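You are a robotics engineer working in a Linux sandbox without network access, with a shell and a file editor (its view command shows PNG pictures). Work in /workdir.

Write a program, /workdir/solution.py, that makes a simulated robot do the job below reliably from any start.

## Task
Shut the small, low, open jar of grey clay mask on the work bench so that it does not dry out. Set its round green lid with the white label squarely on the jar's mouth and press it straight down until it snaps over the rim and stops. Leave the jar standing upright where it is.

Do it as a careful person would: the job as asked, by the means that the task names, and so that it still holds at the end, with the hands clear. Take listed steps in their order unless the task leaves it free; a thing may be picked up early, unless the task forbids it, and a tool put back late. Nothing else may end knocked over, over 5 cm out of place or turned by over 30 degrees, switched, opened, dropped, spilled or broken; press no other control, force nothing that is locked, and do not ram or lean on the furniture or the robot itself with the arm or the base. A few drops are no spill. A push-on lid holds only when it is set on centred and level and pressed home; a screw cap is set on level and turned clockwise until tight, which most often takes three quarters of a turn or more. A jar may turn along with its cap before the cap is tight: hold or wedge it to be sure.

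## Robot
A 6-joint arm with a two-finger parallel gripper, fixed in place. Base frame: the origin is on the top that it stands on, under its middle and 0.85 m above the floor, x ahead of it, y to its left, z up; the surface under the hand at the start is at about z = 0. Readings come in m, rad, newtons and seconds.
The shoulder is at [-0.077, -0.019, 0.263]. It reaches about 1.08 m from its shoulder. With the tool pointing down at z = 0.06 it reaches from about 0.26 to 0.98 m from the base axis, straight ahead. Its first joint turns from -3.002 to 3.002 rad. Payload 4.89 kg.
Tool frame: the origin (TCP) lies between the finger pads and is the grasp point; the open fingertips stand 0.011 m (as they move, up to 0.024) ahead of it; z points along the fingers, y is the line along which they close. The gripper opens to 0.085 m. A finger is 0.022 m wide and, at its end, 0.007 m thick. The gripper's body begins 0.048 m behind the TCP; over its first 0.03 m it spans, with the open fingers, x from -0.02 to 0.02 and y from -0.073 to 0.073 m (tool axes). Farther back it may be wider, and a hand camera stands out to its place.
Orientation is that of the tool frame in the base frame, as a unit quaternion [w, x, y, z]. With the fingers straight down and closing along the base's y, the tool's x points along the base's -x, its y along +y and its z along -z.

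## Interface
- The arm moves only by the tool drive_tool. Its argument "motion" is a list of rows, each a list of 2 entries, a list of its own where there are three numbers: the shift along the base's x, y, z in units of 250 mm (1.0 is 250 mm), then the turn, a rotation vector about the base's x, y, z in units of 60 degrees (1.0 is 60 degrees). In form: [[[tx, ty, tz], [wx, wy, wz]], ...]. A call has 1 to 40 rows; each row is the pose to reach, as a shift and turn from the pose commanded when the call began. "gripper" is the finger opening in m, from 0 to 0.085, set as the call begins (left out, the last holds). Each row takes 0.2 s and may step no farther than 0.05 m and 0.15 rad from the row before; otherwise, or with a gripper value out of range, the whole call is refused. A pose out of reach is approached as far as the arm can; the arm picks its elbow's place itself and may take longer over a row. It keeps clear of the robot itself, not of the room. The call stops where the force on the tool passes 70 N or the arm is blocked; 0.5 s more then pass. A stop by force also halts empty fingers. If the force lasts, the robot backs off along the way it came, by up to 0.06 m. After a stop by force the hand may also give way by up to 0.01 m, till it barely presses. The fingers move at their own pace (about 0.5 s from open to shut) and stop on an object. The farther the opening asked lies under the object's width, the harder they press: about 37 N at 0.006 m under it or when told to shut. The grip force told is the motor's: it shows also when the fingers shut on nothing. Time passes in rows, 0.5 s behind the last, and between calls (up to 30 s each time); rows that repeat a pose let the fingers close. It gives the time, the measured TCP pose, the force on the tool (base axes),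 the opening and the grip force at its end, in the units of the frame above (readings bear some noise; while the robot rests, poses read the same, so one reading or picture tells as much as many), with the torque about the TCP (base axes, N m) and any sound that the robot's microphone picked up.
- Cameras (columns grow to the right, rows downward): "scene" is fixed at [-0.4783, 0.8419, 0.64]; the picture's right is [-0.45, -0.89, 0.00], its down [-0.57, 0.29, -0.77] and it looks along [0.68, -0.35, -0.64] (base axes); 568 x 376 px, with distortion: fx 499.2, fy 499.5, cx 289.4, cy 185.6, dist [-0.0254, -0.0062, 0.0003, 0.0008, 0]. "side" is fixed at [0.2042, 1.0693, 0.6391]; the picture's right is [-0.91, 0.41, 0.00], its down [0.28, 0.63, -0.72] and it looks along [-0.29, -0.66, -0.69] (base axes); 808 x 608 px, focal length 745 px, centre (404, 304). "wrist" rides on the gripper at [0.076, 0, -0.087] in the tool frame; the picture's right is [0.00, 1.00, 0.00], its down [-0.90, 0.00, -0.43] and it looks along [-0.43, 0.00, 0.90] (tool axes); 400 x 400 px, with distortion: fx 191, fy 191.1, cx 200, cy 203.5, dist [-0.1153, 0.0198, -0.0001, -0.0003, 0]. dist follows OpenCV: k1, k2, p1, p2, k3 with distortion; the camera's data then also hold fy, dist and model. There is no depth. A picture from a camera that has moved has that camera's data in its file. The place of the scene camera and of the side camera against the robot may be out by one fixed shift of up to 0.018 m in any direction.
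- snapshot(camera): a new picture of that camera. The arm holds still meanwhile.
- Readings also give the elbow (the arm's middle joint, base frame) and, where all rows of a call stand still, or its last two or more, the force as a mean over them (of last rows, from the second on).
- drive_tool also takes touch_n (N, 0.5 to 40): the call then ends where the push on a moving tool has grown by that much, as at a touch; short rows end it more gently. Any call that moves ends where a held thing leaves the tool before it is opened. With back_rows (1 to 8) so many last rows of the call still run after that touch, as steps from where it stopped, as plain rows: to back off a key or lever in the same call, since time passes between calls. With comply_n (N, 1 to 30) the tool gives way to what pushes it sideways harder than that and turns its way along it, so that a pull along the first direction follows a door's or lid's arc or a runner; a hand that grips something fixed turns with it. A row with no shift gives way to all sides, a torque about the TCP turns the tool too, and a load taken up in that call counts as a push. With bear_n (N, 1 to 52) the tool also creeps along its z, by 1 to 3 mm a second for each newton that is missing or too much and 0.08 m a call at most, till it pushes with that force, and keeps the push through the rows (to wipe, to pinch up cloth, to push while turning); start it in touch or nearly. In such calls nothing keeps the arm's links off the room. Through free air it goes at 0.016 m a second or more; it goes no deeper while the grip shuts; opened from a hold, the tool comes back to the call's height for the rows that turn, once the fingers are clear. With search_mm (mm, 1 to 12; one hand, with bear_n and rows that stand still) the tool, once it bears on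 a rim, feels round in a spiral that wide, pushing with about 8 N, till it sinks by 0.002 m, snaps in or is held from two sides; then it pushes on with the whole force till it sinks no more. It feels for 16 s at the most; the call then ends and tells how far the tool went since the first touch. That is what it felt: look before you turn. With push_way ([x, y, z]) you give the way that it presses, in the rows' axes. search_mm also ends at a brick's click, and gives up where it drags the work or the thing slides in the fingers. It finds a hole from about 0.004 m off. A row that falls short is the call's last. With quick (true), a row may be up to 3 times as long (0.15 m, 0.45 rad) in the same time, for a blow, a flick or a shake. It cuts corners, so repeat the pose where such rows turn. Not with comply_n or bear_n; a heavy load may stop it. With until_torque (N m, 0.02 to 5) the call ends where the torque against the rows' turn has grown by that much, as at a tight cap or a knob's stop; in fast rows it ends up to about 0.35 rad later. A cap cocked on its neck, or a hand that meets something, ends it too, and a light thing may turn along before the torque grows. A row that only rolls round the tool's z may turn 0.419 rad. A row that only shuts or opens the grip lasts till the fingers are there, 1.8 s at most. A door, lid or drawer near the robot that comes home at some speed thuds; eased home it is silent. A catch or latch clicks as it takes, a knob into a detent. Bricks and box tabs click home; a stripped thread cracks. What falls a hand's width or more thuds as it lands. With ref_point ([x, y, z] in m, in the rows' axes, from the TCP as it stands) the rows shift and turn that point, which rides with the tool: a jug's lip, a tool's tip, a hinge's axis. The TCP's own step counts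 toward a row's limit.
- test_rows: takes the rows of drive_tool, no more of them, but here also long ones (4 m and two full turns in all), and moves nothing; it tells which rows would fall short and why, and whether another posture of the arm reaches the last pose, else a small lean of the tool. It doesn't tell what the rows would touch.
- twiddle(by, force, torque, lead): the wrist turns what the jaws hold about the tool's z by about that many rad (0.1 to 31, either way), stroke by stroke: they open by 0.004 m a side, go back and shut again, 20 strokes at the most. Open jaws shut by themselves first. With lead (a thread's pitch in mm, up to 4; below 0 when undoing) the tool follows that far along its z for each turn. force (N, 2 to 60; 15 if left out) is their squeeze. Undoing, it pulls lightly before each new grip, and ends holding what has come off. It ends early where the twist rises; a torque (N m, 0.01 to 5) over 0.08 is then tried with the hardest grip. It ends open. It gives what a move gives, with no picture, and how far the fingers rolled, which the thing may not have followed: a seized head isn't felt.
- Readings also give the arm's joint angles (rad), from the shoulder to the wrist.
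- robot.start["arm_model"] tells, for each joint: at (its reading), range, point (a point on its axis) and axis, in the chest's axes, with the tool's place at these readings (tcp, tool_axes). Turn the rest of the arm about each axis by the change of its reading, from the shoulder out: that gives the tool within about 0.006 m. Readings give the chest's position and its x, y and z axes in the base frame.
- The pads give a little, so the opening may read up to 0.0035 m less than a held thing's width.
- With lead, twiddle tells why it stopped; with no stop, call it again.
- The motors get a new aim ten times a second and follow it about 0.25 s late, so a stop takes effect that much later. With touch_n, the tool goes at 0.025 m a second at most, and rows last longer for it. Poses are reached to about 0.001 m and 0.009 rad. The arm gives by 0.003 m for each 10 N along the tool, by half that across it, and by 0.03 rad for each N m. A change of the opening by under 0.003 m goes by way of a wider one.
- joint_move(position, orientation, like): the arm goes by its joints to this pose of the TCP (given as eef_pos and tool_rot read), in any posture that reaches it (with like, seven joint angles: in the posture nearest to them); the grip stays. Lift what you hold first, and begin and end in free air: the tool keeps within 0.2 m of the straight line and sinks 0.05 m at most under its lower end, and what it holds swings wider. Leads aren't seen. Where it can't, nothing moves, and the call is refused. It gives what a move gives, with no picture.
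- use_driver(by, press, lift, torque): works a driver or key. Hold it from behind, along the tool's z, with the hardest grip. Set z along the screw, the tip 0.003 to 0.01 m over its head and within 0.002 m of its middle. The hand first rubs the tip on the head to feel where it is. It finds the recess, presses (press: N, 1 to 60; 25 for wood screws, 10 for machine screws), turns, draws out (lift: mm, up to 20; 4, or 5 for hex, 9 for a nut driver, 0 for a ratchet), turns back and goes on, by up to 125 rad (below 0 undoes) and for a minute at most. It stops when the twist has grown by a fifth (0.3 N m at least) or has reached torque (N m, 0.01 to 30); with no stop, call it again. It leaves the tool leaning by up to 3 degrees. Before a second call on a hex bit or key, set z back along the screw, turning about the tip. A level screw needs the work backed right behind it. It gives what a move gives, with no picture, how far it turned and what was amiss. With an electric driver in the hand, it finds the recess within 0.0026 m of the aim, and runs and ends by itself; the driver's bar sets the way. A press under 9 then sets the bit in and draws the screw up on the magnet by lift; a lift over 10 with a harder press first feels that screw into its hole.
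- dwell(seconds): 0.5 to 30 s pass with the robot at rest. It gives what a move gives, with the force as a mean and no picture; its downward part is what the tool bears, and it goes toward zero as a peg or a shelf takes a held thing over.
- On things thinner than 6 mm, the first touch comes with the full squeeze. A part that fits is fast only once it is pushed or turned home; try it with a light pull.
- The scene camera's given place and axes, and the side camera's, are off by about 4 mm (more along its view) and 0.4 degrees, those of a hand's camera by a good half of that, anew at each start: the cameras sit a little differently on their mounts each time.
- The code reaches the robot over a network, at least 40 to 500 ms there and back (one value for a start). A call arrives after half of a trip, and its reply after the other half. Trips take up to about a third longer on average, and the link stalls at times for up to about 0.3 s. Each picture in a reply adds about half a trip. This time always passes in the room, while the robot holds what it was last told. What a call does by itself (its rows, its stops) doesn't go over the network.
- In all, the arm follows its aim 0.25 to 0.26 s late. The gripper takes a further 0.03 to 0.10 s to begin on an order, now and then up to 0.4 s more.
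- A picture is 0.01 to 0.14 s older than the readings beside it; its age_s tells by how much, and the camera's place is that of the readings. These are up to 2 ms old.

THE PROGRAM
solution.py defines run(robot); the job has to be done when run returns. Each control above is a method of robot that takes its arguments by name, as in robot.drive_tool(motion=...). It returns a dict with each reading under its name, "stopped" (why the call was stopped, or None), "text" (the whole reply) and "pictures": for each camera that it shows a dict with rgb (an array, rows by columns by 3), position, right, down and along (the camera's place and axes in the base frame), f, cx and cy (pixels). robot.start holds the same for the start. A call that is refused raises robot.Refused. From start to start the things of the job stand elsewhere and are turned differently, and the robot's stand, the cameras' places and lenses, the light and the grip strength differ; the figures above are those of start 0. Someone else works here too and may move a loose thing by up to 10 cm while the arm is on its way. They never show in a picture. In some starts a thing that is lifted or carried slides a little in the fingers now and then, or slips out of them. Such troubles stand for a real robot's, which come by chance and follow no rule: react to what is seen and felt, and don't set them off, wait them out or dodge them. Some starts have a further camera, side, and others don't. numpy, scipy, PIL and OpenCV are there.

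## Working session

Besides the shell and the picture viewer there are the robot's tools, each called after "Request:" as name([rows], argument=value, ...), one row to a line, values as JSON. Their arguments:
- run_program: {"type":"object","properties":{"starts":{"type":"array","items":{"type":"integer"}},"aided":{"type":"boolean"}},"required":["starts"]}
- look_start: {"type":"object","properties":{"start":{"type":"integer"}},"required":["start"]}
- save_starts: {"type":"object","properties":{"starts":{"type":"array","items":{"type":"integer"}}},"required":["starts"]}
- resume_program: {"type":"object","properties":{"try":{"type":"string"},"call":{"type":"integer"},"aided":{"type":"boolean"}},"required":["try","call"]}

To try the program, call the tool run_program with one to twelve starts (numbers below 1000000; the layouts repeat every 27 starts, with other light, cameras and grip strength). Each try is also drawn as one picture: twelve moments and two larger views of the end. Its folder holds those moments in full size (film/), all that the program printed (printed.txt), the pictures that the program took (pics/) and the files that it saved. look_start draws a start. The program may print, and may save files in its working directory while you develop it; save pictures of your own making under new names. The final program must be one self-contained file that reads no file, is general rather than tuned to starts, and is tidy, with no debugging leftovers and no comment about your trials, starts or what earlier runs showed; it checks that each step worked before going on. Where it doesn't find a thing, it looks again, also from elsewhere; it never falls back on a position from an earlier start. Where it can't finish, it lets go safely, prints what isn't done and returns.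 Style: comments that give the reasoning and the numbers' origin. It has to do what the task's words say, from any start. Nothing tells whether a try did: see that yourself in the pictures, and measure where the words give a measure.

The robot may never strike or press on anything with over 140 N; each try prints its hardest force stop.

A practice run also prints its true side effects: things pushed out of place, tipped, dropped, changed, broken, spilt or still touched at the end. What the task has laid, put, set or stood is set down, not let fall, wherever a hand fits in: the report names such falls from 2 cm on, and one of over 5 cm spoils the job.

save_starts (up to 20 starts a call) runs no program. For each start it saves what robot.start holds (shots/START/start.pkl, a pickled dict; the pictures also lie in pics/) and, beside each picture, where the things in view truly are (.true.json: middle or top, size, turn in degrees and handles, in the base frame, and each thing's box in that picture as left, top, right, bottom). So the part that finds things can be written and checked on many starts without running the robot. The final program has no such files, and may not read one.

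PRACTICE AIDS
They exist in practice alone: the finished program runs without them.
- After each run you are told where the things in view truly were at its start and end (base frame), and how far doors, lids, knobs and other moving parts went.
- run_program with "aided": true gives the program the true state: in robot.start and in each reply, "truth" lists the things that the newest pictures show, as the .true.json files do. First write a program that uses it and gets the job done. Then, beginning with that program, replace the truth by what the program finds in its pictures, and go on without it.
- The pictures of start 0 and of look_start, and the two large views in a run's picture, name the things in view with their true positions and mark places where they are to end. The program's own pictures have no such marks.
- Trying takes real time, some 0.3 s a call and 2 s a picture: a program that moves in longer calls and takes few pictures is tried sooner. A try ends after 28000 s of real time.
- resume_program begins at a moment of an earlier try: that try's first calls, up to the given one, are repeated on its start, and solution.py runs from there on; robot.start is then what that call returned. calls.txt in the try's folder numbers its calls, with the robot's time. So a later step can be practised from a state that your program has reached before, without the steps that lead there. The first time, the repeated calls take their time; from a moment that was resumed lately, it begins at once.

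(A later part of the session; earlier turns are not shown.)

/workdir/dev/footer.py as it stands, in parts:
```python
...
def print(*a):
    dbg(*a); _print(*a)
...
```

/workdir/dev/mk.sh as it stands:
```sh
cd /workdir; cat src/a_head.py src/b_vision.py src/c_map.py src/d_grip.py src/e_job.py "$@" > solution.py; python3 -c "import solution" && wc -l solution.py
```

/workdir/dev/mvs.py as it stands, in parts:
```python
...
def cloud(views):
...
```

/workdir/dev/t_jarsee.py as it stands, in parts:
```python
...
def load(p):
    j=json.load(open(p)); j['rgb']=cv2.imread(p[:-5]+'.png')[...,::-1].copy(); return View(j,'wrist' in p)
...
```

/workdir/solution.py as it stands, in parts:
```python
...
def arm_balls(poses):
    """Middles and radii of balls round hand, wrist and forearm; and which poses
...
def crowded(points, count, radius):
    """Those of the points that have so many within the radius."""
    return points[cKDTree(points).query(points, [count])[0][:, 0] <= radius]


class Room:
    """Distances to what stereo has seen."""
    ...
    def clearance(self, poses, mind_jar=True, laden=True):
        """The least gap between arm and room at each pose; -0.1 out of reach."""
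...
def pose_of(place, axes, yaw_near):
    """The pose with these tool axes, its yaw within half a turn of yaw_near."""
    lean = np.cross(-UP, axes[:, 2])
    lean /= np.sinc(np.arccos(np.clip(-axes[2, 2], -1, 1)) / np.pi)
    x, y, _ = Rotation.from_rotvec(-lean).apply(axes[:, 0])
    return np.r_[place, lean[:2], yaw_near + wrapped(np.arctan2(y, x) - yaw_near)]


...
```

```bash
cd /workdir; ls runs/034_start7003; sed -n 250,260p runs/034_start7003/calls.txt | cut -c1-400; cat dev/t_text.py; cat dev/trace.py; cat dev/drop.py; cat dev/footer.py
```

```text
calls.txt
cloud.pkl
dbg.txt
film
film.png
log.pkl
pics
printed.txt
solution.py
250 352.7 s drive_tool
251 354.4 s drive_tool
252 356.6 s drive_tool
253 358.4 s drive_tool
254 358.4 s snapshot
255 360.2 s drive_tool
256 361.2 s drive_tool
257 364.2 s drive_tool
258 367.4 s drive_tool
259 370.0 s drive_tool
260 373.9 s drive_tool
import pickle,glob,re,sys,collections
C=collections.defaultdict(list); n=0
for f in sorted(glob.glob('/workdir/runs/*/log.pkl')):
    if int(f.split('/')[-2][:3])<int(sys.argv[1]): continue
    n+=1
    for i,r in enumerate(pickle.load(open(f,'rb'))):
        if r.get('call')!='drive_tool': continue
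        for line in r['text'].split('\n'):
            if re.match(r'(time|eef_pos|tool_rot|contact_force|wrist_torque|opening|finger_force|joint angles|elbow|chest|joints allow|stops so far|truth)',line): continue
            C[re.sub(r'-?[0-9.]+','N',line)[:110]].append((f.split('/')[-2],i))
print(n,'logs')
for k,v in C.items(): print(len(v),k,v[:8] if len(v)<40 else '')
import sys,pickle,numpy as np
from scipy.spatial.transform import Rotation
np.set_printoptions(precision=1,suppress=True,linewidth=170)
L=pickle.load(open(sys.argv[1]+'/log.pkl','rb')); a,b=int(sys.argv[2]),int(sys.argv[3])
for i,r in enumerate(L):
    if 'eef_pos' in r: last=r
    if not a<=i<=b: continue
    T={t['name']:t for t in r.get('truth',[])}
    s=f"{i} {r.get('call','')[:4]} {'/'.join(r.get('stack',[''])[-3:])[-34:]:34s}"
    if 'eef_pos' in r: s+=f" t={r['time']:.0f} {np.array(r['eef_pos'])*1000} F{np.array(r['contact_force'])} o={r['opening']*1000:.1f} {r['finger_force']}"
    if 'lid' in T and r.get('call')=='snapshot':
        R=Rotation.from_quat(np.roll(last['tool_rot'],-1))
        s+=f" lid {np.array(T['lid']['centre'])*1000} intool {R.inv().apply(np.array(T['lid']['centre'])-last['eef_pos'])*1000} tilt {T['lid']['tilt']}"
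        if 'clay mask jar' in T: s+=f" jar {np.array(T['clay mask jar']['centre'])*1000}"
    print(s, r.get('heard',''))
_go = Job.go_to_jar
_N = [0]
def _go2(s):
    rng = np.random.default_rng(int(abs(REC.start['eef_pos'][0]) * 1e4) + _N[0])
    if _N[0] >= 1: return _go(s)
    _N[0] += 1
    low, look = s.approach_jar()
    s.fly(look)
    way = np.append(s.spot[:2] - s.jars[-1], 0); way /= np.linalg.norm(way)
    d = rng.uniform(0.028, 0.035)
    goal = s.arm.pose; goal[:2] = low[:2]; goal[2] = low[2] + HOVER; goal[:3] += way * d
    s.arm.move(goal)
    s.arm.holding = False
    s.arm.drive([STILL] * 5, gripper=0.085)
    r = REC.snapshot(camera='scene')
    t = [t for t in r['truth'] if t['name'] == 'lid' and t['centre'][2] < 0.3]
    print('DROP %.3f' % d, [(np.round(np.array(x['centre']) - [*s.jars[-1], 0], 3), x['tilt']) for x in t])
    raise Trouble('dropped')
Job.go_to_jar = _go2
_drive = Arm.drive
def _drive2(s, rows, **o):
    _drive(s, rows, **o)
    names = [x.name for x in traceback.extract_stack()]
    if 'turn_label_up' in names and (s.holding or 'close_on' in names[-3:]) and 'fly' not in names:
        r = REC.snapshot(camera='scene')
        t = [t for t in r['truth'] if t['name'] == 'lid' and t['centre'][2] < 0.3]
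        dbg('  odd-step', names[-3:-1], s.place.round(3), s.reading['opening'], s.reading['finger_force'], s.reading['contact_force'], [(np.round(x['centre'], 3), x['tilt']) for x in t])
Arm.drive = _drive2


# ---- development only
import pickle, traceback
class _Rec:
    def __init__(s, r):
        s._r = r; s.start = r.start; s.Refused = r.Refused; s.log = [dict(r.start)]
    def __getattr__(s, n):
        f = getattr(s._r, n)
        def g(**k):
            r = f(**k); e = dict(r); e['call'] = n; e['args'] = k
            e['stack'] = [x.name for x in traceback.extract_stack()[:-1]][-5:]
            if _JOB: e['state'] = (_JOB[0].arm.eye_error.copy(), _JOB[0].arm.bench, _JOB[0].jars[-1:], _JOB[0].lids[-1:], _JOB[0].held, _JOB[0].tilt)
            s.log.append(e)
            if r.get('heard') or (r.get('stopped') and 'changed by as much' not in r['stopped']): dbg('   #', len(s.log) - 1, r.get('heard'), r.get('stopped'))
            return r
        return g
_JOB = []
_DBG = []
def dbg(*a):
    _DBG.append('%3d ' % (len(REC.log) - 1) + ' '.join(map(str, a)))
_print = print
def print(*a):
    dbg(*a); _print(*a)
_init = Job.__init__
def _init2(s, r):
    _init(s, r); _JOB[:] = [s]
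Job.__init__ = _init2
_run = run
def run(robot):
    global REC
    REC = r = _Rec(robot)
    try:
        _run(r)
    except Exception:
        print(traceback.format_exc()[-500:])
    finally:
        open('dbg.txt', 'w').write('\n'.join(_DBG) + '\n')
        pickle.dump(r.log, open('log.pkl', 'wb'))
        if _JOB[0].points is not None: pickle.dump((_JOB[0].points.astype('f4'), _JOB[0].eye, _JOB[0].lids, _JOB[0].jars), open('cloud.pkl', 'wb'))
```

```bash
cd /workdir; sh dev/mk.sh dev/footer.py; cat > /tmp/w.py <<'E'
import sys,pickle,numpy as np
sys.path.insert(0,'/workdir')
import solution as S
from scipy.spatial.transform import Rotation
np.set_printoptions(precision=3,suppress=True,linewidth=170)
d='runs/034_start7003'
L=pickle.load(open(d+'/log.pkl','rb'))
pts,eye,lids,jars=pickle.load(open(d+'/cloud.pkl','rb'))
room=S.Room(pts.astype(float),eye,lids,jars)
print('wall',room.to_wall,room.wall)
for i in range(250,260):
    r=L[i]
    if 'eef_pos' not in r: continue
    ax=Rotation.from_quat(np.roll(r['tool_rot'],-1)).as_matrix()
    j=r['joint angles']
    p=S.pose_of(np.array(r['eef_pos']),ax,j[0]+np.pi-j[-1])
    b,rad,ok=S.arm_balls(p[None])
    k=np.argmax(b[0,:,:2]@room.to_wall+rad)
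    print(i,r['stack'][-3:],p,'max to wall %.3f'%(b[0,k,:2]@room.to_wall+rad[k]),k,b[0,k],'clear %.3f'%room.clearance(p,mind_jar=False)[0],[l for l in r['text'].split('\n') if 'leant' in l])
E
python3 /tmp/w.py; cat runs/034_start7003/printed.txt | tail -20
```

```text
1485 solution.py
wall [ 0.999 -0.035] 0.5814352731115163
250 ['move', 'follow', 'drive'] [ 0.418  0.395  0.181  0.405 -0.312  6.192] max to wall 0.478 24 [0.462 0.345 0.289] clear 0.029 []
251 ['move', 'follow', 'drive'] [ 0.437  0.357  0.12   0.35  -0.143  6.155] max to wall 0.516 24 [0.5   0.312 0.221] clear 0.021 []
252 ['move', 'follow', 'drive'] [0.437 0.314 0.108 0.211 0.228 5.942] max to wall 0.549 24 [0.53  0.269 0.181] clear 0.017 []
253 ['move', 'follow', 'drive'] [0.41  0.332 0.111 0.133 0.328 5.89 ] max to wall 0.529 23 [0.499 0.296 0.369] clear 0.000 ['the forearm leant on something, up to 57 N']
255 ['let_go', 'grip', 'drive'] [0.411 0.333 0.111 0.133 0.328 5.89 ] max to wall 0.530 23 [0.5   0.297 0.369] clear -0.001 ['the forearm leant on something, up to 57 N']
256 ['move', 'follow', 'drive'] [0.411 0.333 0.111 0.133 0.328 5.89 ] max to wall 0.530 23 [0.5   0.297 0.369] clear -0.001 ['the forearm leant on something, up to 42 N']
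257 ['move', 'follow', 'drive'] [0.442 0.313 0.102 0.191 0.249 5.844] max to wall 0.553 24 [0.534 0.263 0.174] clear 0.010 ['the forearm leant on something, up to 44 N']
258 ['move', 'follow', 'drive'] [ 0.476  0.337  0.116  0.331 -0.089  5.089] max to wall 0.530 7 [0.519 0.335 0.185] clear 0.034 []
259 ['move', 'follow', 'drive'] [ 0.479  0.367  0.151  0.39  -0.392  4.539] max to wall 0.523 4 [0.524 0.358 0.162] clear 0.034 []
Trouble: the lid has slipped out of the fingers.
Trouble: the lid is nowhere to be seen.
Trouble: the lid is nowhere to be seen.
Trouble: the lid is nowhere to be seen.
Trouble: the lid is nowhere to be seen.
Trouble: the map shows no room for the hand at the lid or at the jar.
Trouble: the map shows no room for the hand at the lid or at the jar.
Trouble: the map shows no room for the hand at the lid or at the jar.
Not done: the lid is not pressed home on the jar.
```

```bash
cd /workdir; cat runs/034_start7003/dbg.txt | cut -c1-200 | tail -90; ls runs/034_start7003/pics | tail -40; diff runs/034_start7003/solution.py dev/final_v2.py | head -60
```

```text
 30   mount [ 0.   0.8 -2.7]
 34   tilt 0.0 [0.019 0.767 0.016 0.    0.    5.366]
 34   leg [0.02 0.77 0.12 0.   0.   5.37] 0.075
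 45   bench 0.0000 lid z -0.0002 0.0712
 45   held [-0.6 -0.2 16.6] [ 0.1 -0.5]
 46   leg [ 0.07  0.59  0.08  0.1  -0.04  5.08] 0.035
 47   leg [ 0.13  0.42  0.17  0.17 -0.08  4.86] 0.042
 48   leg [ 0.23  0.38  0.23  0.2  -0.1   4.89] 0.034
 49   leg [ 0.31  0.4   0.24  0.17 -0.14  5.06] 0.032
 50    # 50 thud stopped in row 6: the held thing left the tool; the commanded pose is now the measured one
 50 Trouble: the lid has slipped out of the fingers.
 56   leg [ 0.29  0.42  0.3   0.23 -0.1   4.74] 0.034
 57   leg [ 0.26  0.44  0.32  0.24 -0.09  4.59] 0.033
 58   leg [-0.09  0.73  0.38  0.03 -0.2   3.3 ] 0.035
 87   mount [-0.8 -0.2  0.8]
 91 Trouble: the lid is nowhere to be seen.
 97   leg [-0.17  0.72  0.38  0.05 -0.19  3.4 ] 0.242
126   mount [ 0.6 -0.8 -0.3]
130 Trouble: the lid is nowhere to be seen.
136   leg [-0.02  0.75  0.38  0.01 -0.2   3.2 ] 0.215
165   mount [-0.3  0.8  0.3]
169 Trouble: the lid is nowhere to be seen.
175   leg [-0.09  0.73  0.38  0.03 -0.2   3.3 ] 0.181
204   mount [ 0.3  0.4 -0.6]
208 Trouble: the lid is nowhere to be seen.
214   leg [-0.17  0.72  0.38  0.05 -0.19  3.4 ] 0.248
243   mount [ 0.3  0.1 -0.3]
247   leg [ 0.2   0.48  0.33  0.21 -0.13  4.71] 0.05
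248   leg [ 0.31  0.43  0.31  0.31 -0.21  5.39] 0.032
249   leg [ 0.42  0.39  0.18  0.4  -0.31  6.19] 0.033
250   leg [ 0.44  0.36  0.12  0.35 -0.14  6.15] 0.033
251   leg [0.44 0.31 0.11 0.21 0.23 5.95] 0.034
252   leg [0.41 0.33 0.11 0.14 0.32 5.89] 0.012
254 Trouble: the map shows no room for the hand at the lid or at the jar.
256   leg [0.44 0.31 0.1  0.19 0.25 5.84] 0.01
257   leg [ 0.48  0.34  0.12  0.33 -0.08  5.09] 0.032
258   leg [ 0.48  0.37  0.15  0.39 -0.39  4.54] 0.032
259   leg [ 0.3   0.59  0.3   0.25 -0.36  3.7 ] 0.034
260   leg [-0.02  0.75  0.38  0.01 -0.2   3.2 ] 0.034
289   mount [ 0.  -0.2  0.6]
293 Trouble: the map shows no room for the hand at the lid or at the jar.
295   leg [-0.09  0.73  0.38  0.03 -0.2   3.3 ] 0.183
324   mount [-0.3 -0.8 -0.3]
328 Trouble: the map shows no room for the hand at the lid or at the jar.
330 Not done: the lid is not pressed home on the jar.
319_scene.json
319_scene.png
320_wrist.json
320_wrist.png
321_side.json
321_side.png
326_wrist.json
326_wrist.png
328_wrist.json
328_wrist.png
330_wrist.json
330_wrist.png
332_wrist.json
332_wrist.png
334_wrist.json
334_wrist.png
337_wrist.json
337_wrist.png
339_wrist.json
339_wrist.png
341_wrist.json
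341_wrist.png
343_wrist.json
343_wrist.png
345_wrist.json
345_wrist.png
347_wrist.json
347_wrist.png
349_wrist.json
349_wrist.png
351_wrist.json
351_wrist.png
353_wrist.json
353_wrist.png
355_scene.json
355_scene.png
356_wrist.json
356_wrist.png
357_side.json
357_side.png
304d303
<     dbg("  disc", len(views), middle.round(4), normal.round(2), (np.percentile(abs(fit.fun), [50, 75, 90]) * 1000).round(2))
341d339
<     dbg("  rim r %.1f n %d" % (fit.x[2] * 1000, (abs(fit.fun) < 0.0004).sum()))
999d996
<         dbg("  mount", (error * 1000).round(1))
1019d1015
<             dbg("  leg", corner.round(2), gap.round(3))
1094d1089
<         dbg("  held", (self.held[0] * 1000).round(1), np.degrees(normal[:2]).round(1))
1116d1110
<             dbg("  tilt", np.degrees(self.tilt).round(), low.round(3))
1154d1147
<         dbg("  bench %.4f lid z %.4f" % (arm.bench, middle[2]), arm.reading["opening"])
1171d1163
<         dbg("  odd", point.round(3), round(yaw, 2), np.degrees([self.tilt, lean]).round())
1237d1228
<         dbg("  touch", touched, ((self.lid_in_hand - [*self.jars[-1], 0]) * 1000).round(1))
1245d1235
<             dbg("  lever", (lever * 1000).round(1), ((self.lid_in_hand - [*self.jars[-1], 0]) * 1000).round(1), arm.reading["contact_force"])
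1251d1240
<         dbg("  push", ((self.lid_in_hand - [*self.jars[-1], 0]) * 1000).round(1), arm.snapped)
1292d1280
<             dbg("  top", (arm.place[2] - depth).round(4), arm.reading["contact_force"], arm.snapped)
1302d1289
<         dbg("  lid", ((middle - [*self.jars[-1], 0]) * 1000).round(1))
1372,1440d1358
< 
< 
< # ---- development only
< import pickle, traceback
< class _Rec:
<     def __init__(s, r):
<         s._r = r; s.start = r.start; s.Refused = r.Refused; s.log = [dict(r.start)]
<     def __getattr__(s, n):
<         f = getattr(s._r, n)
<         def g(**k):
<             r = f(**k); e = dict(r); e['call'] = n; e['args'] = k
<             e['stack'] = [x.name for x in traceback.extract_stack()[:-1]][-5:]
<             if _JOB: e['state'] = (_JOB[0].arm.eye_error.copy(), _JOB[0].arm.bench, _JOB[0].jars[-1:], _JOB[0].lids[-1:], _JOB[0].held, _JOB[0].tilt)
<             s.log.append(e)
<             if r.get('heard') or (r.get('stopped') and 'changed by as much' not in r['stopped']): dbg('   #', len(s.log) - 1, r.get('heard'), r.get('stopped'))
<             return r
<         return g
< _JOB = []
< _DBG = []
< def dbg(*a):
<     _DBG.append('%3d ' % (len(REC.log) - 1) + ' '.join(map(str, a)))
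< _print = print
< def print(*a):
<     dbg(*a); _print(*a)
< _init = Job.__init__
< def _init2(s, r):
<     _init(s, r); _JOB[:] = [s]
< Job.__init__ = _init2
< _run = run
< def run(robot):
<     global REC
<     REC = r = _Rec(robot)
<     try:
```

```bash
cd /workdir; cat src/d_grip.py; python3 dev/trace.py runs/034_start7003 244 262
```

```text
# ---------------------------------------------------------------- grips

TIPS_OPEN, TIPS_ON_LID, TIPS_SHUT = 0.0108, 0.0158, 0.0241  # the fingertips, ahead of the TCP
HALF_FINGER = 0.011
CAMERA = np.array([0.076, 0.0, -0.087])     # in tool axes
# The hand may tilt about the line along which it closes, and still grip a level
# lid. A tilt over 0 lifts the camera; under -20 degrees it would near the bench.
TILTS = np.radians([0, 10, -10, 20, -20, 30])
LIFT = 0.065    # takes the lid from the bench to over the jar's height
HOVER = 0.035   # over the seat; even the shut fingertips clear the seated lid there


def bearing(place):
    return np.arctan2(place[1] - BASE[1], place[0] - BASE[0])


def tilted(place, yaw, tilt):
    """The pose with the hand tilted about the line along which it closes."""
    return np.r_[place, tilt * np.sin(yaw), -tilt * np.cos(yaw), yaw]


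def shifted(pose, up, back=0.0):
    """The pose raised, and moved level away from the camera's side."""
    return pose + [-back * np.cos(pose[5]), -back * np.sin(pose[5]), up, 0, 0, 0]


def tip_depth(tips, tilt):
    """How far the fingertips' lowest corner lies under the TCP."""
    return tips * np.cos(tilt) + HALF_FINGER * abs(np.sin(tilt))


def grip_pose(point, yaw, tilt):
    """The pose that grips a level lid whose lower edge has its middle at point.

    The lid is thin, so the fingertips go down to that edge. Tilted pads meet it
    so near their lowest corner that they miss only 0.0015 of its height.
    """
    pose = tilted(point + (tip_depth(TIPS_ON_LID, tilt) + 0.0003) * UP, yaw, tilt)
    from_corner = 0.0015 / max(abs(np.sin(tilt)), 0.0015 / HALF_FINGER)
    off_middle = np.sign(tilt) * (HALF_FINGER - from_corner)
    return shifted(pose, 0.0, TIPS_ON_LID * np.sin(tilt) - off_middle * np.cos(tilt))


def yaws_at(place):
    """Yaws over the whole range of the last joint."""
    return bearing(place) + np.pi + np.arange(-3.0, 2.7, 0.15)


def best_approach(room, point, tilt, yaws, yaw_now, rise, looks, **minding):
    """(merit, grip pose, look pose) for the yaw and look with most room.

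    The hand goes from one of the looks, given as (up, back), to rise over the
    grip and then straight down. The merit is the least gap on that way, less a
    few mm for turning far or for a look later in the list.
    """
    choices = []
    for yaw in yaws:
        low = grip_pose(point, yaw, tilt)
        for rank, (up, back) in enumerate(looks):
            above, look = shifted(low, rise), shifted(low, up, back)
            way = np.r_[np.linspace(low, above, 5), np.linspace(above, look, 8)]
            gap = room.clearance(way, **minding).min()
            if gap > TIGHT:
                merit = min(gap, 0.025) + 0.1 * min(gap, 0.07)
                choices.append((merit - 0.002 * rank - 0.0015 * abs(yaw - yaw_now), low, look))
    return max(choices, key=lambda choice: choice[0], default=(-np.inf, None, None))


def fits_slope(yaw, slope):
    """Whether fingers at that yaw catch both edges of a lid whose normal has this level
    part. At 4 degrees across them, the lower pad misses a quarter of the lid's height."""
    return abs(slope[0] * np.sin(yaw) - slope[1] * np.cos(yaw)) < np.sin(np.radians(4))


def lid_approach(room, lid, tilt, yaw_now, slope=(0.0, 0.0)):
    """The lid is looked at from along the tool's axis."""
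    looks = [(up, up * np.tan(tilt)) for up in (0.10, 0.06)]
    yaws = [yaw for yaw in yaws_at(lid) if fits_slope(yaw, slope)]
    return best_approach(room, lid, tilt, yaws, yaw_now, LIFT, looks,
                         mind_jar=lid[2] == 0, laden=False)


def jar_approach(room, jar, tilt, yaw_now):
    """The jar is looked at from where the whole rim shows past the held lid; the
    lower, the larger it shows."""
    beside, _, over = tool_axes(tilted(np.zeros(3), 0.0, tilt)) @ (CAMERA - TIPS_ON_LID * UP)
    slope = (beside - LID_RADIUS) / over    # of the sight line past the lid's edge
    looks = [(up, max(0.0, LID_RADIUS + JAR_RADIUS + 0.010 - slope * up))
             for up in (HOVER, 0.07, 0.11, 0.15)]
    return best_approach(room, np.append(jar, SHUT_HEIGHT), tilt, yaws_at(jar), yaw_now, HOVER,
                         looks, mind_jar=False)


def best_tilt(room, lid, slope, jar, yaw_now):
    """The tilt with most room at both places; 10 degrees must gain 0.004 of it."""
    merits = [min(lid_approach(room, lid, tilt, yaw_now, slope)[0],
                  jar_approach(room, jar, tilt, yaw_now)[0]) - 0.023 * abs(tilt) for tilt in TILTS]
    if max(merits) == -np.inf:
        raise Unmapped("the map shows no room for the hand at the lid or at the jar")
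    return TILTS[np.argmax(merits)]


# A lid that has fallen may lean on something or lie upside down. It is gripped across
# its level diameter and pressed on the bench with one edge, till it has turned flat
# between the pads. Its lean is counted like the hand's tilt: pi is upside down.
STEEPEST = np.radians(75)       # a lid on its edge is in balance at about 80 degrees
TILT_RANGE = np.radians([-46, 60])  # camera and wrist clear the bench with the lid on edge
ODD_LIFT = 0.09     # LIFT, and the part of a lid on edge that hangs under the fingers


def touch_down_tilt(lean):
    """The hand's tilt that makes the lid tip label up, given the lid's lean in an
    upright hand; None if the hand cannot tilt so far."""
    tilt = np.clip(lean, -STEEPEST, STEEPEST) - lean
    return tilt if TILT_RANGE[0] <= tilt <= TILT_RANGE[1] else None


def odd_grip(room, middle, normal, yaw_now):
    """(point to grip, yaw, tilt, the lid's lean in an upright hand) with most room.
    A grip that can turn the lid label up goes before one that can only move it."""
    slope = np.hypot(*normal[:2])
    if middle[2] < LID_HEIGHT:
        point, normal = middle * [1, 1, 0], np.sign(normal[2]) * UP
    else:
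        # Where the lid leans, the fingertips have room to reach past its middle.
        point = middle - min(LID_HEIGHT / 2 + LID_RADIUS * slope, 0.012) * UP
    choices = []
    for yaw in yaws_at(middle):
        ahead, beside = normal[:2] @ [[np.cos(yaw), -np.sin(yaw)], [np.sin(yaw), np.cos(yaw)]]
        # Upside down counts as +pi, the side on which the hand can tilt farther.
        lean = wrapped(np.arctan2(-ahead, normal[2]) - 1) + 1
        for tilt in np.radians([-30, -15, 0, 15, 30, 45, 60]) if abs(beside) < 0.15 else ():
            low = grip_pose(point, yaw, tilt)
            way = np.linspace(low, shifted(low, ODD_LIFT), 8)
            gap = room.clearance(way, mind_jar=middle[2] < JAR_HEIGHT, laden=False).min()
            if gap > TIGHT:
                turns_up = touch_down_tilt(lean - tilt) is not None
                merit = (turns_up + min(gap, 0.025) - 0.03 * abs(beside)
                         - 0.002 * abs(lean - tilt) - 0.0015 * abs(yaw - yaw_now))
                choices.append((merit, point, yaw, tilt, lean - tilt))
    if not choices:
        raise Unmapped("the map shows no room for the hand where the lid has fallen")
    return max(choices, key=lambda choice: choice[0])[1:]


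def laying_way(room, spot, held, lean, yaw_now):
    """Poses that lay the lid flat at the spot, as if its lower edge were a hinge, and
    bring the hand upright. held is the lid's middle in tool axes."""
    if touch_down_tilt(lean) is None:
        lean = wrapped(lean - np.pi)    # it stays upside down, to be turned where there is room
    tilt = touch_down_tilt(lean)
    choices = []
    for yaw in yaws_at(spot):
        way = []
        for share in np.linspace(1, 0, 30):
            angle = abs(lean + tilt) * share
            pose = tilted(spot, yaw, tilt * share)
            pose[:3] -= tool_axes(pose) @ held
            back = LID_RADIUS * (1 - np.cos(angle)) + LID_HEIGHT / 2 * np.sin(angle)
            way.append(shifted(pose, LID_RADIUS * np.sin(angle) + LID_HEIGHT / 2 * np.cos(angle),
                               np.sign(lean) * back))
        gap = room.clearance(way + [shifted(way[k], LIFT) for k in (0, -1)]).min()
        if gap > TIGHT:
            choices.append((min(gap, 0.025) - 0.0015 * abs(yaw - yaw_now), np.array(way)))
    if not choices:
        raise Unmapped("the map shows no room to lay the lid down")
    return max(choices, key=lambda choice: choice[0])[1]

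244 driv move/follow/drive                  t=326 [-103.8  627.   350. ] F[0.2 1.2 0.6] o=85.3 0.0 
245 snap survey/views/view                  
246 snap survey/views/view                  
247 snap survey/views/view                  
248 driv move/follow/drive                  t=347 [197.8 478.4 329.9] F[-0.6  0.6 -0.6] o=85.3 0.0 
249 driv move/follow/drive                  t=350 [314.1 432.8 308.1] F[-0.1  0.2  0.9] o=85.3 0.1 
250 driv move/follow/drive                  t=353 [417.7 394.7 181.5] F[-0.1 -0.2  0.3] o=85.3 0.0 
251 driv move/follow/drive                  t=354 [436.7 357.5 120.5] F[ 0.   0.6 -0.3] o=85.3 0.0 
252 driv move/follow/drive                  t=357 [437.  313.7 108.2] F[-0.9  0.  -0.8] o=85.3 0.0 
253 driv move/follow/drive                  t=358 [410.5 332.1 111.4] F[0.1 0.4 0.6] o=85.3 0.0 
254 snap _see/see_lid/view                  lid [387. 350.   5.] intool [ 10.1  -7.8 109.7] tilt 0 jar [379. 522.  25.] 
255 driv let_go/grip/drive                  t=360 [411.5 332.5 111.2] F[ 0.  -0.4 -0.9] o=85.3 0.0 
256 driv move/follow/drive                  t=361 [411.5 332.5 111.2] F[0.  0.1 0.3] o=85.3 0.0 
257 driv move/follow/drive                  t=364 [442.  312.9 102.5] F[-0.8 -0.5  0.3] o=85.3 0.0 
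258 driv move/follow/drive                  t=367 [475.9 337.2 116.2] F[-0.2  0.  -0.3] o=85.3 0.1 
259 driv move/follow/drive                  t=370 [479.3 367.2 151.5] F[ 0.  -0.3 -0.1] o=85.3 0.1 
260 driv move/follow/drive                  t=374 [301.6 585.4 299.1] F[-0.7 -0.3 -0.5] o=85.3 0.0 
261 driv move/follow/drive                  t=378 [-21.9 745.9 379.7] F[ 0.  -0.1 -0.9] o=85.3 0.0 
262 driv move/follow/drive                  t=379 [-20.3 747.1 380. ] F[ 0.2 -0.8  1.1] o=85.3 0.0 
```

View /workdir/runs/034_start7003/film.png

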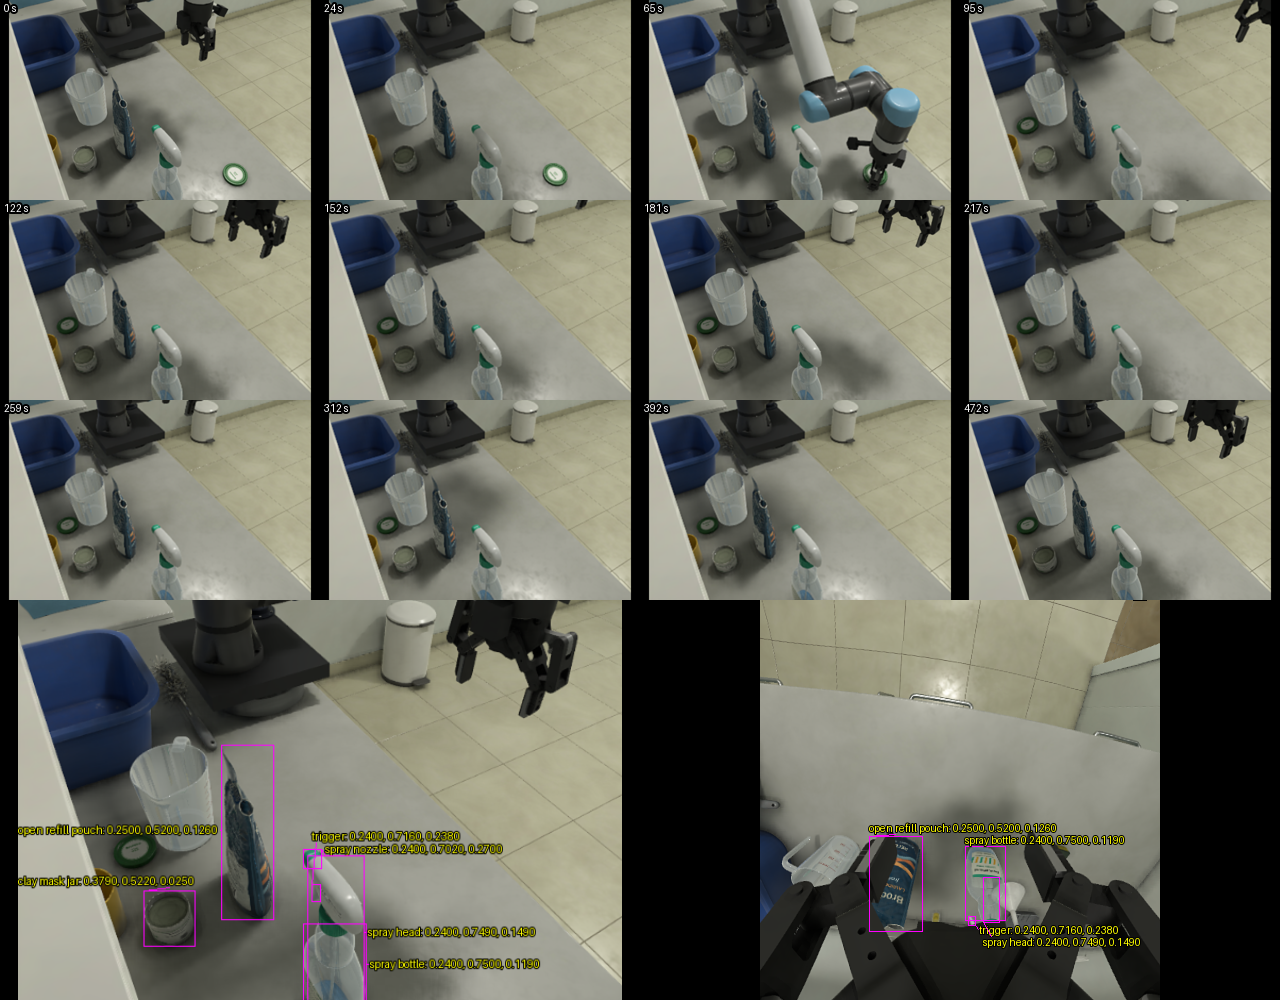

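```bash
cd /workdir; cat >> /tmp/w.py <<'E'
from scipy import ndimage
r=L[253]
ax=Rotation.from_quat(np.roll(r['tool_rot'],-1)).as_matrix(); j=r['joint angles']
p=S.pose_of(np.array(r['eef_pos']),ax,j[0]+np.pi-j[-1])
b,rad,ok=S.arm_balls(p[None])
cells=np.moveaxis((b-room.corner)/room.VOXEL,-1,0)
g=ndimage.map_coordinates(room.distances,cells,order=1,mode='nearest')[0]-rad
for k in range(len(rad)): print(k,b[0,k],'%.3f'%g[k])
print(r['text'])
print(j, r['elbow'])
hi=pts[pts[:,2]>0.3]
print(len(hi))
import matplotlib; matplotlib.use('Agg'); import matplotlib.pyplot as P
f,a=P.subplots(1,2,figsize=(14,7))
a[0].scatter(pts[:,0],pts[:,1],c=pts[:,2],s=1,vmin=0,vmax=0.6,cmap='jet'); a[0].plot(b[0,:,0],b[0,:,1],'k.'); a[0].set_xlim(-.2,.9); a[0].set_ylim(-.2,1.0)
m=(pts[:,1]>0.0)&(pts[:,1]<0.6)
a[1].scatter(pts[m,0],pts[m,2],c=pts[m,1],s=1,cmap='jet'); a[1].plot(b[0,:,0],b[0,:,2],'k.'); a[1].set_xlim(-.1,.9); a[1].set_ylim(-.1,.9)
P.savefig('/tmp/w.png')
E
python3 /tmp/w.py
```

```text
wall [ 0.999 -0.035] 0.5814352731115163
250 ['move', 'follow', 'drive'] [ 0.418  0.395  0.181  0.405 -0.312  6.192] max to wall 0.478 24 [0.462 0.345 0.289] clear 0.029 []
251 ['move', 'follow', 'drive'] [ 0.437  0.357  0.12   0.35  -0.143  6.155] max to wall 0.516 24 [0.5   0.312 0.221] clear 0.021 []
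252 ['move', 'follow', 'drive'] [0.437 0.314 0.108 0.211 0.228 5.942] max to wall 0.549 24 [0.53  0.269 0.181] clear 0.017 []
253 ['move', 'follow', 'drive'] [0.41  0.332 0.111 0.133 0.328 5.89 ] max to wall 0.529 23 [0.499 0.296 0.369] clear 0.000 ['the forearm leant on something, up to 57 N']
255 ['let_go', 'grip', 'drive'] [0.411 0.333 0.111 0.133 0.328 5.89 ] max to wall 0.530 23 [0.5   0.297 0.369] clear -0.001 ['the forearm leant on something, up to 57 N']
256 ['move', 'follow', 'drive'] [0.411 0.333 0.111 0.133 0.328 5.89 ] max to wall 0.530 23 [0.5   0.297 0.369] clear -0.001 ['the forearm leant on something, up to 42 N']
257 ['move', 'follow', 'drive'] [0.442 0.313 0.102 0.191 0.249 5.844] max to wall 0.553 24 [0.534 0.263 0.174] clear 0.010 ['the forearm leant on something, up to 44 N']
258 ['move', 'follow', 'drive'] [ 0.476  0.337  0.116  0.331 -0.089  5.089] max to wall 0.530 7 [0.519 0.335 0.185] clear 0.034 []
259 ['move', 'follow', 'drive'] [ 0.479  0.367  0.151  0.39  -0.392  4.539] max to wall 0.523 4 [0.524 0.358 0.162] clear 0.034 []
0 [0.394 0.352 0.107] 0.022
1 [0.385 0.33  0.107] 0.012
2 [0.429 0.338 0.093] 0.056
3 [0.419 0.315 0.093] 0.047
4 [0.427 0.376 0.108] 0.034
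5 [0.434 0.375 0.126] 0.036
6 [0.443 0.378 0.145] 0.038
7 [0.451 0.373 0.169] 0.055
8 [0.459 0.372 0.192] 0.081
9 [0.443 0.346 0.177] 0.064
10 [0.391 0.289 0.108] 0.029
11 [0.397 0.285 0.127] 0.034
12 [0.401 0.277 0.145] 0.037
13 [0.41  0.275 0.17 ] 0.047
14 [0.417 0.27  0.192] 0.065
15 [0.423 0.3   0.177] 0.049
16 [0.443 0.319 0.205] 0.061
17 [0.451 0.316 0.229] 0.081
18 [0.459 0.313 0.252] 0.103
19 [0.467 0.309 0.276] 0.120
20 [0.475 0.306 0.299] 0.118
21 [0.483 0.303 0.322] 0.094
22 [0.491 0.3   0.346] 0.071
23 [0.499 0.296 0.369] 0.047
24 [0.51  0.291 0.178] 0.070
25 [0.492 0.298 0.207] 0.098
26 [0.411 0.332 0.228] 0.069
27 [0.419 0.329 0.252] 0.092
28 [0.465 0.292 0.345] 0.071
29 [0.441 0.283 0.352] 0.064
30 [0.418 0.275 0.359] 0.058
31 [0.394 0.266 0.366] 0.051
32 [0.371 0.257 0.373] 0.048
33 [0.407 0.243 0.365] 0.051
34 [0.416 0.218 0.365] 0.046
35 [0.425 0.194 0.365] 0.047
36 [0.434 0.169 0.365] 0.050
37 [0.443 0.144 0.365] 0.054
38 [0.452 0.12  0.365] 0.052
39 [0.422 0.141 0.389] 0.029
40 [0.401 0.133 0.414] 0.006
41 [0.381 0.126 0.439] 0.000
42 [0.361 0.118 0.463] 0.013
43 [0.341 0.111 0.488] 0.031
44 [0.321 0.104 0.512] 0.053
45 [0.301 0.096 0.537] 0.074
46 [0.28  0.089 0.562] 0.096
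47 [0.26  0.081 0.586] 0.117
48 [0.24  0.074 0.611] 0.139
49 [0.22  0.066 0.635] 0.160
50 [0.2   0.059 0.66 ] 0.182
time: 358.4
eef_pos: [0.4105, 0.3321, 0.1114]
tool_rot: [-0.033, 0.965, -0.192, -0.173]
contact_force: [0.1, 0.4, 0.6]
wrist_torque: [0.01, -0.01, 0.0]
opening: 0.0853
finger_force: 0.0
joint angles: [0.353, 0.365, 0.0, 2.058, 2.155, 1.335, -2.428]
elbow: [0.1994, 0.058, 0.6575]
joints allow a turn about the tool's z of: [5.411, -0.524]
the forearm leant on something, up to 57 N
chest position: [0.0001, -0.0002, 0.263]
chest axes: [[1.0, 0.0, -0.0001], [0.0, 1.0, 0.0], [0.0001, 0.0, 1.0]]
hardest press of base, trunk or arm so far: 56 N
[0.353, 0.365, 0.0, 2.058, 2.155, 1.335, -2.428] [0.1994, 0.058, 0.6575]
20887Traceback (most recent call last):
  File "/tmp/w.py", line 32, in <module>
    import matplotlib; matplotlib.use('Agg'); import matplotlib.pyplot as P
    ^^^^^^^^^^^^^^^^^
ModuleNotFoundError: No module named 'matplotlib'
```

```bash
cd /workdir; cat > /tmp/w2.py <<'E'
import sys,pickle,numpy as np,cv2
sys.path.insert(0,'/workdir')
import solution as S
def draw(d,name):
    pts,eye,lids,jars=pickle.load(open(d+'/cloud.pkl','rb'))
    pts=pts.astype(float)
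    pts=S.crowded(pts[pts[:,2]>0.018],15,0.01)
    im=np.full((600,1200,3),255,np.uint8)
    col=cv2.applyColorMap(np.clip(pts[:,2]/0.7*255,0,255).astype(np.uint8)[:,None],cv2.COLORMAP_JET)[:,0]
    for p,c in zip(pts,col):
        u,v=int((p[0]+.2)*500),int(600-(p[1]+.2)*500)
        if 0<=u<600 and 0<=v<600: im[v,u]=c
        u,v=600+int((p[0]+.2)*500),int(550-p[2]*500)
        if 600<=u<1200 and 0<=v<600: im[v,u]=c
    for x in np.arange(-.2,1.0,.1):
        for o in (0,600): cv2.putText(im,'%.1f'%x,(o+int((x+.2)*500)-10,595),0,.35,(0,0,0))
        cv2.putText(im,'%.1f'%x,(0,int(600-(x+.2)*500)),0,.35,(0,0,0)); cv2.putText(im,'%.1f'%x,(600,int(550-x*500)),0,.35,(0,0,0))
    return im
cv2.imwrite('/tmp/w.png',np.vstack([draw('runs/034_start7003',''),draw('runs/037_start7003','')]))
E
python3 /tmp/w2.py; ls runs/034_start7003/film; cat runs/034_start7003/pics/272_wrist.json 2>/dev/null | head -0; ls runs/034_start7003/pics | grep wrist.png | tr '\n' ' '
```

```text
00_0s.png
01_24s.png
02_65s.png
03_95s.png
04_122s.png
05_152s.png
06_181s.png
07_217s.png
08_259s.png
09_312s.png
10_392s.png
11_472s.png
000_wrist.png 005_wrist.png 007_wrist.png 009_wrist.png 011_wrist.png 014_wrist.png 016_wrist.png 018_wrist.png 021_wrist.png 023_wrist.png 025_wrist.png 028_wrist.png 030_wrist.png 032_wrist.png 035_wrist.png 038_wrist.png 042_wrist.png 044_wrist.png 046_wrist.png 052_wrist.png 062_wrist.png 064_wrist.png 071_wrist.png 073_wrist.png 075_wrist.png 078_wrist.png 080_wrist.png 082_wrist.png 084_wrist.png 087_wrist.png 089_wrist.png 091_wrist.png 093_wrist.png 096_wrist.png 098_wrist.png 100_wrist.png 104_wrist.png 109_wrist.png 111_wrist.png 115_wrist.png 117_wrist.png 119_wrist.png 122_wrist.png 124_wrist.png 126_wrist.png 128_wrist.png 131_wrist.png 133_wrist.png 135_wrist.png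 137_wrist.png 139_wrist.png 141_wrist.png 144_wrist.png 147_wrist.png 152_wrist.png 154_wrist.png 158_wrist.png 160_wrist.png 162_wrist.png 164_wrist.png 166_wrist.png 169_wrist.png 171_wrist.png 173_wrist.png 175_wrist.png 177_wrist.png 179_wrist.png 182_wrist.png 184_wrist.png 186_wrist.png 189_wrist.png 194_wrist.png 196_wrist.png 200_wrist.png 202_wrist.png 204_wrist.png 206_wrist.png 208_wrist.png 210_wrist.png 213_wrist.png 215_wrist.png 217_wrist.png 219_wrist.png 221_wrist.png 223_wrist.png 225_wrist.png 227_wrist.png 231_wrist.png 235_wrist.png 237_wrist.png 241_wrist.png 243_wrist.png 245_wrist.png 247_wrist.png 249_wrist.png 251_wrist.png 253_wrist.png 256_wrist.png 258_wrist.png 260_wrist.png 262_wrist.png 264_wrist.png 266_wrist.png 268_wrist.png 271_wrist.png 280_wrist.png 290_wrist.png 292_wrist.png 294_wrist.png 296_wrist.png 298_wrist.png 300_wrist.png 302_wrist.png 305_wrist.png 307_wrist.png 309_wrist.png 311_wrist.png 313_wrist.png 315_wrist.png 317_wrist.png 320_wrist.png 326_wrist.png 328_wrist.png 330_wrist.png 332_wrist.png 334_wrist.png 337_wrist.png 339_wrist.png 341_wrist.png 343_wrist.png 345_wrist.png 347_wrist.png 349_wrist.png 351_wrist.png 353_wrist.png 356_wrist.png 
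```

View /tmp/w.png

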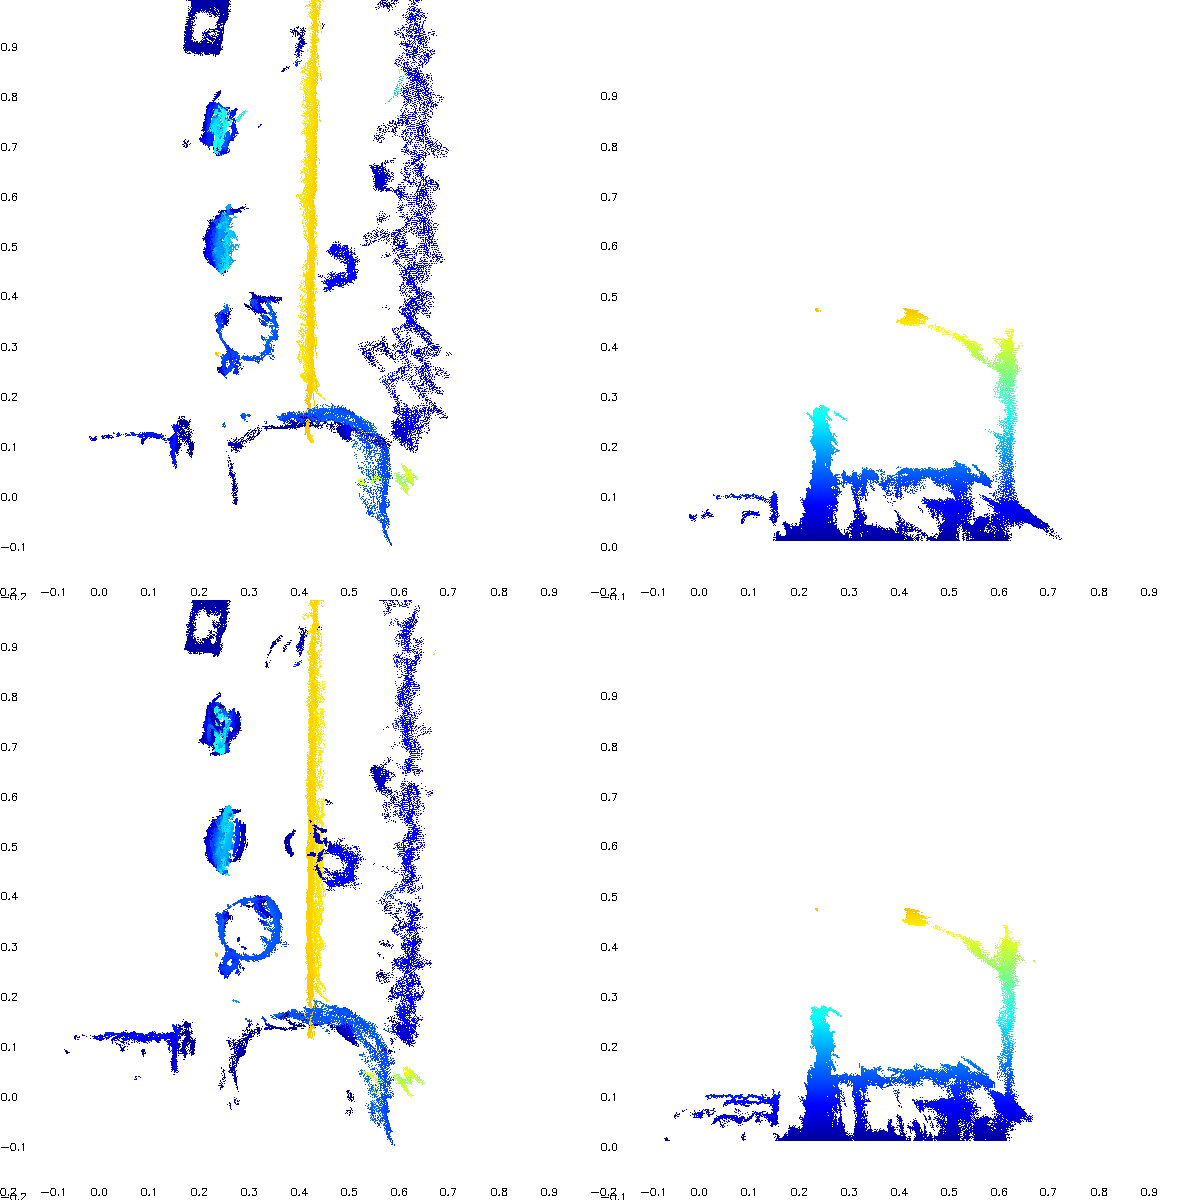

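```bash
cd /workdir; python3 - <<'E'
import cv2,numpy as np
d='runs/034_start7003/pics/'
ims=[cv2.imread(d+'%03d_wrist.png'%k) for k in (21,23,35,256,258,268)]
a=np.vstack([np.hstack(ims[:3]),np.hstack(ims[3:])])
s=cv2.imread('runs/034_start7003/pics/000_scene.png'); s2=cv2.imread('runs/034_start7003/pics/000_side.png')
b=np.zeros((450,1200,3),np.uint8); b[:s.shape[0],:s.shape[1]]=s[:450]; s2=cv2.resize(s2,(598,450)); b[:,600:1198]=s2
cv2.imwrite('/tmp/v.png',np.vstack([a,b]))
E
```

```text
(no output)
```

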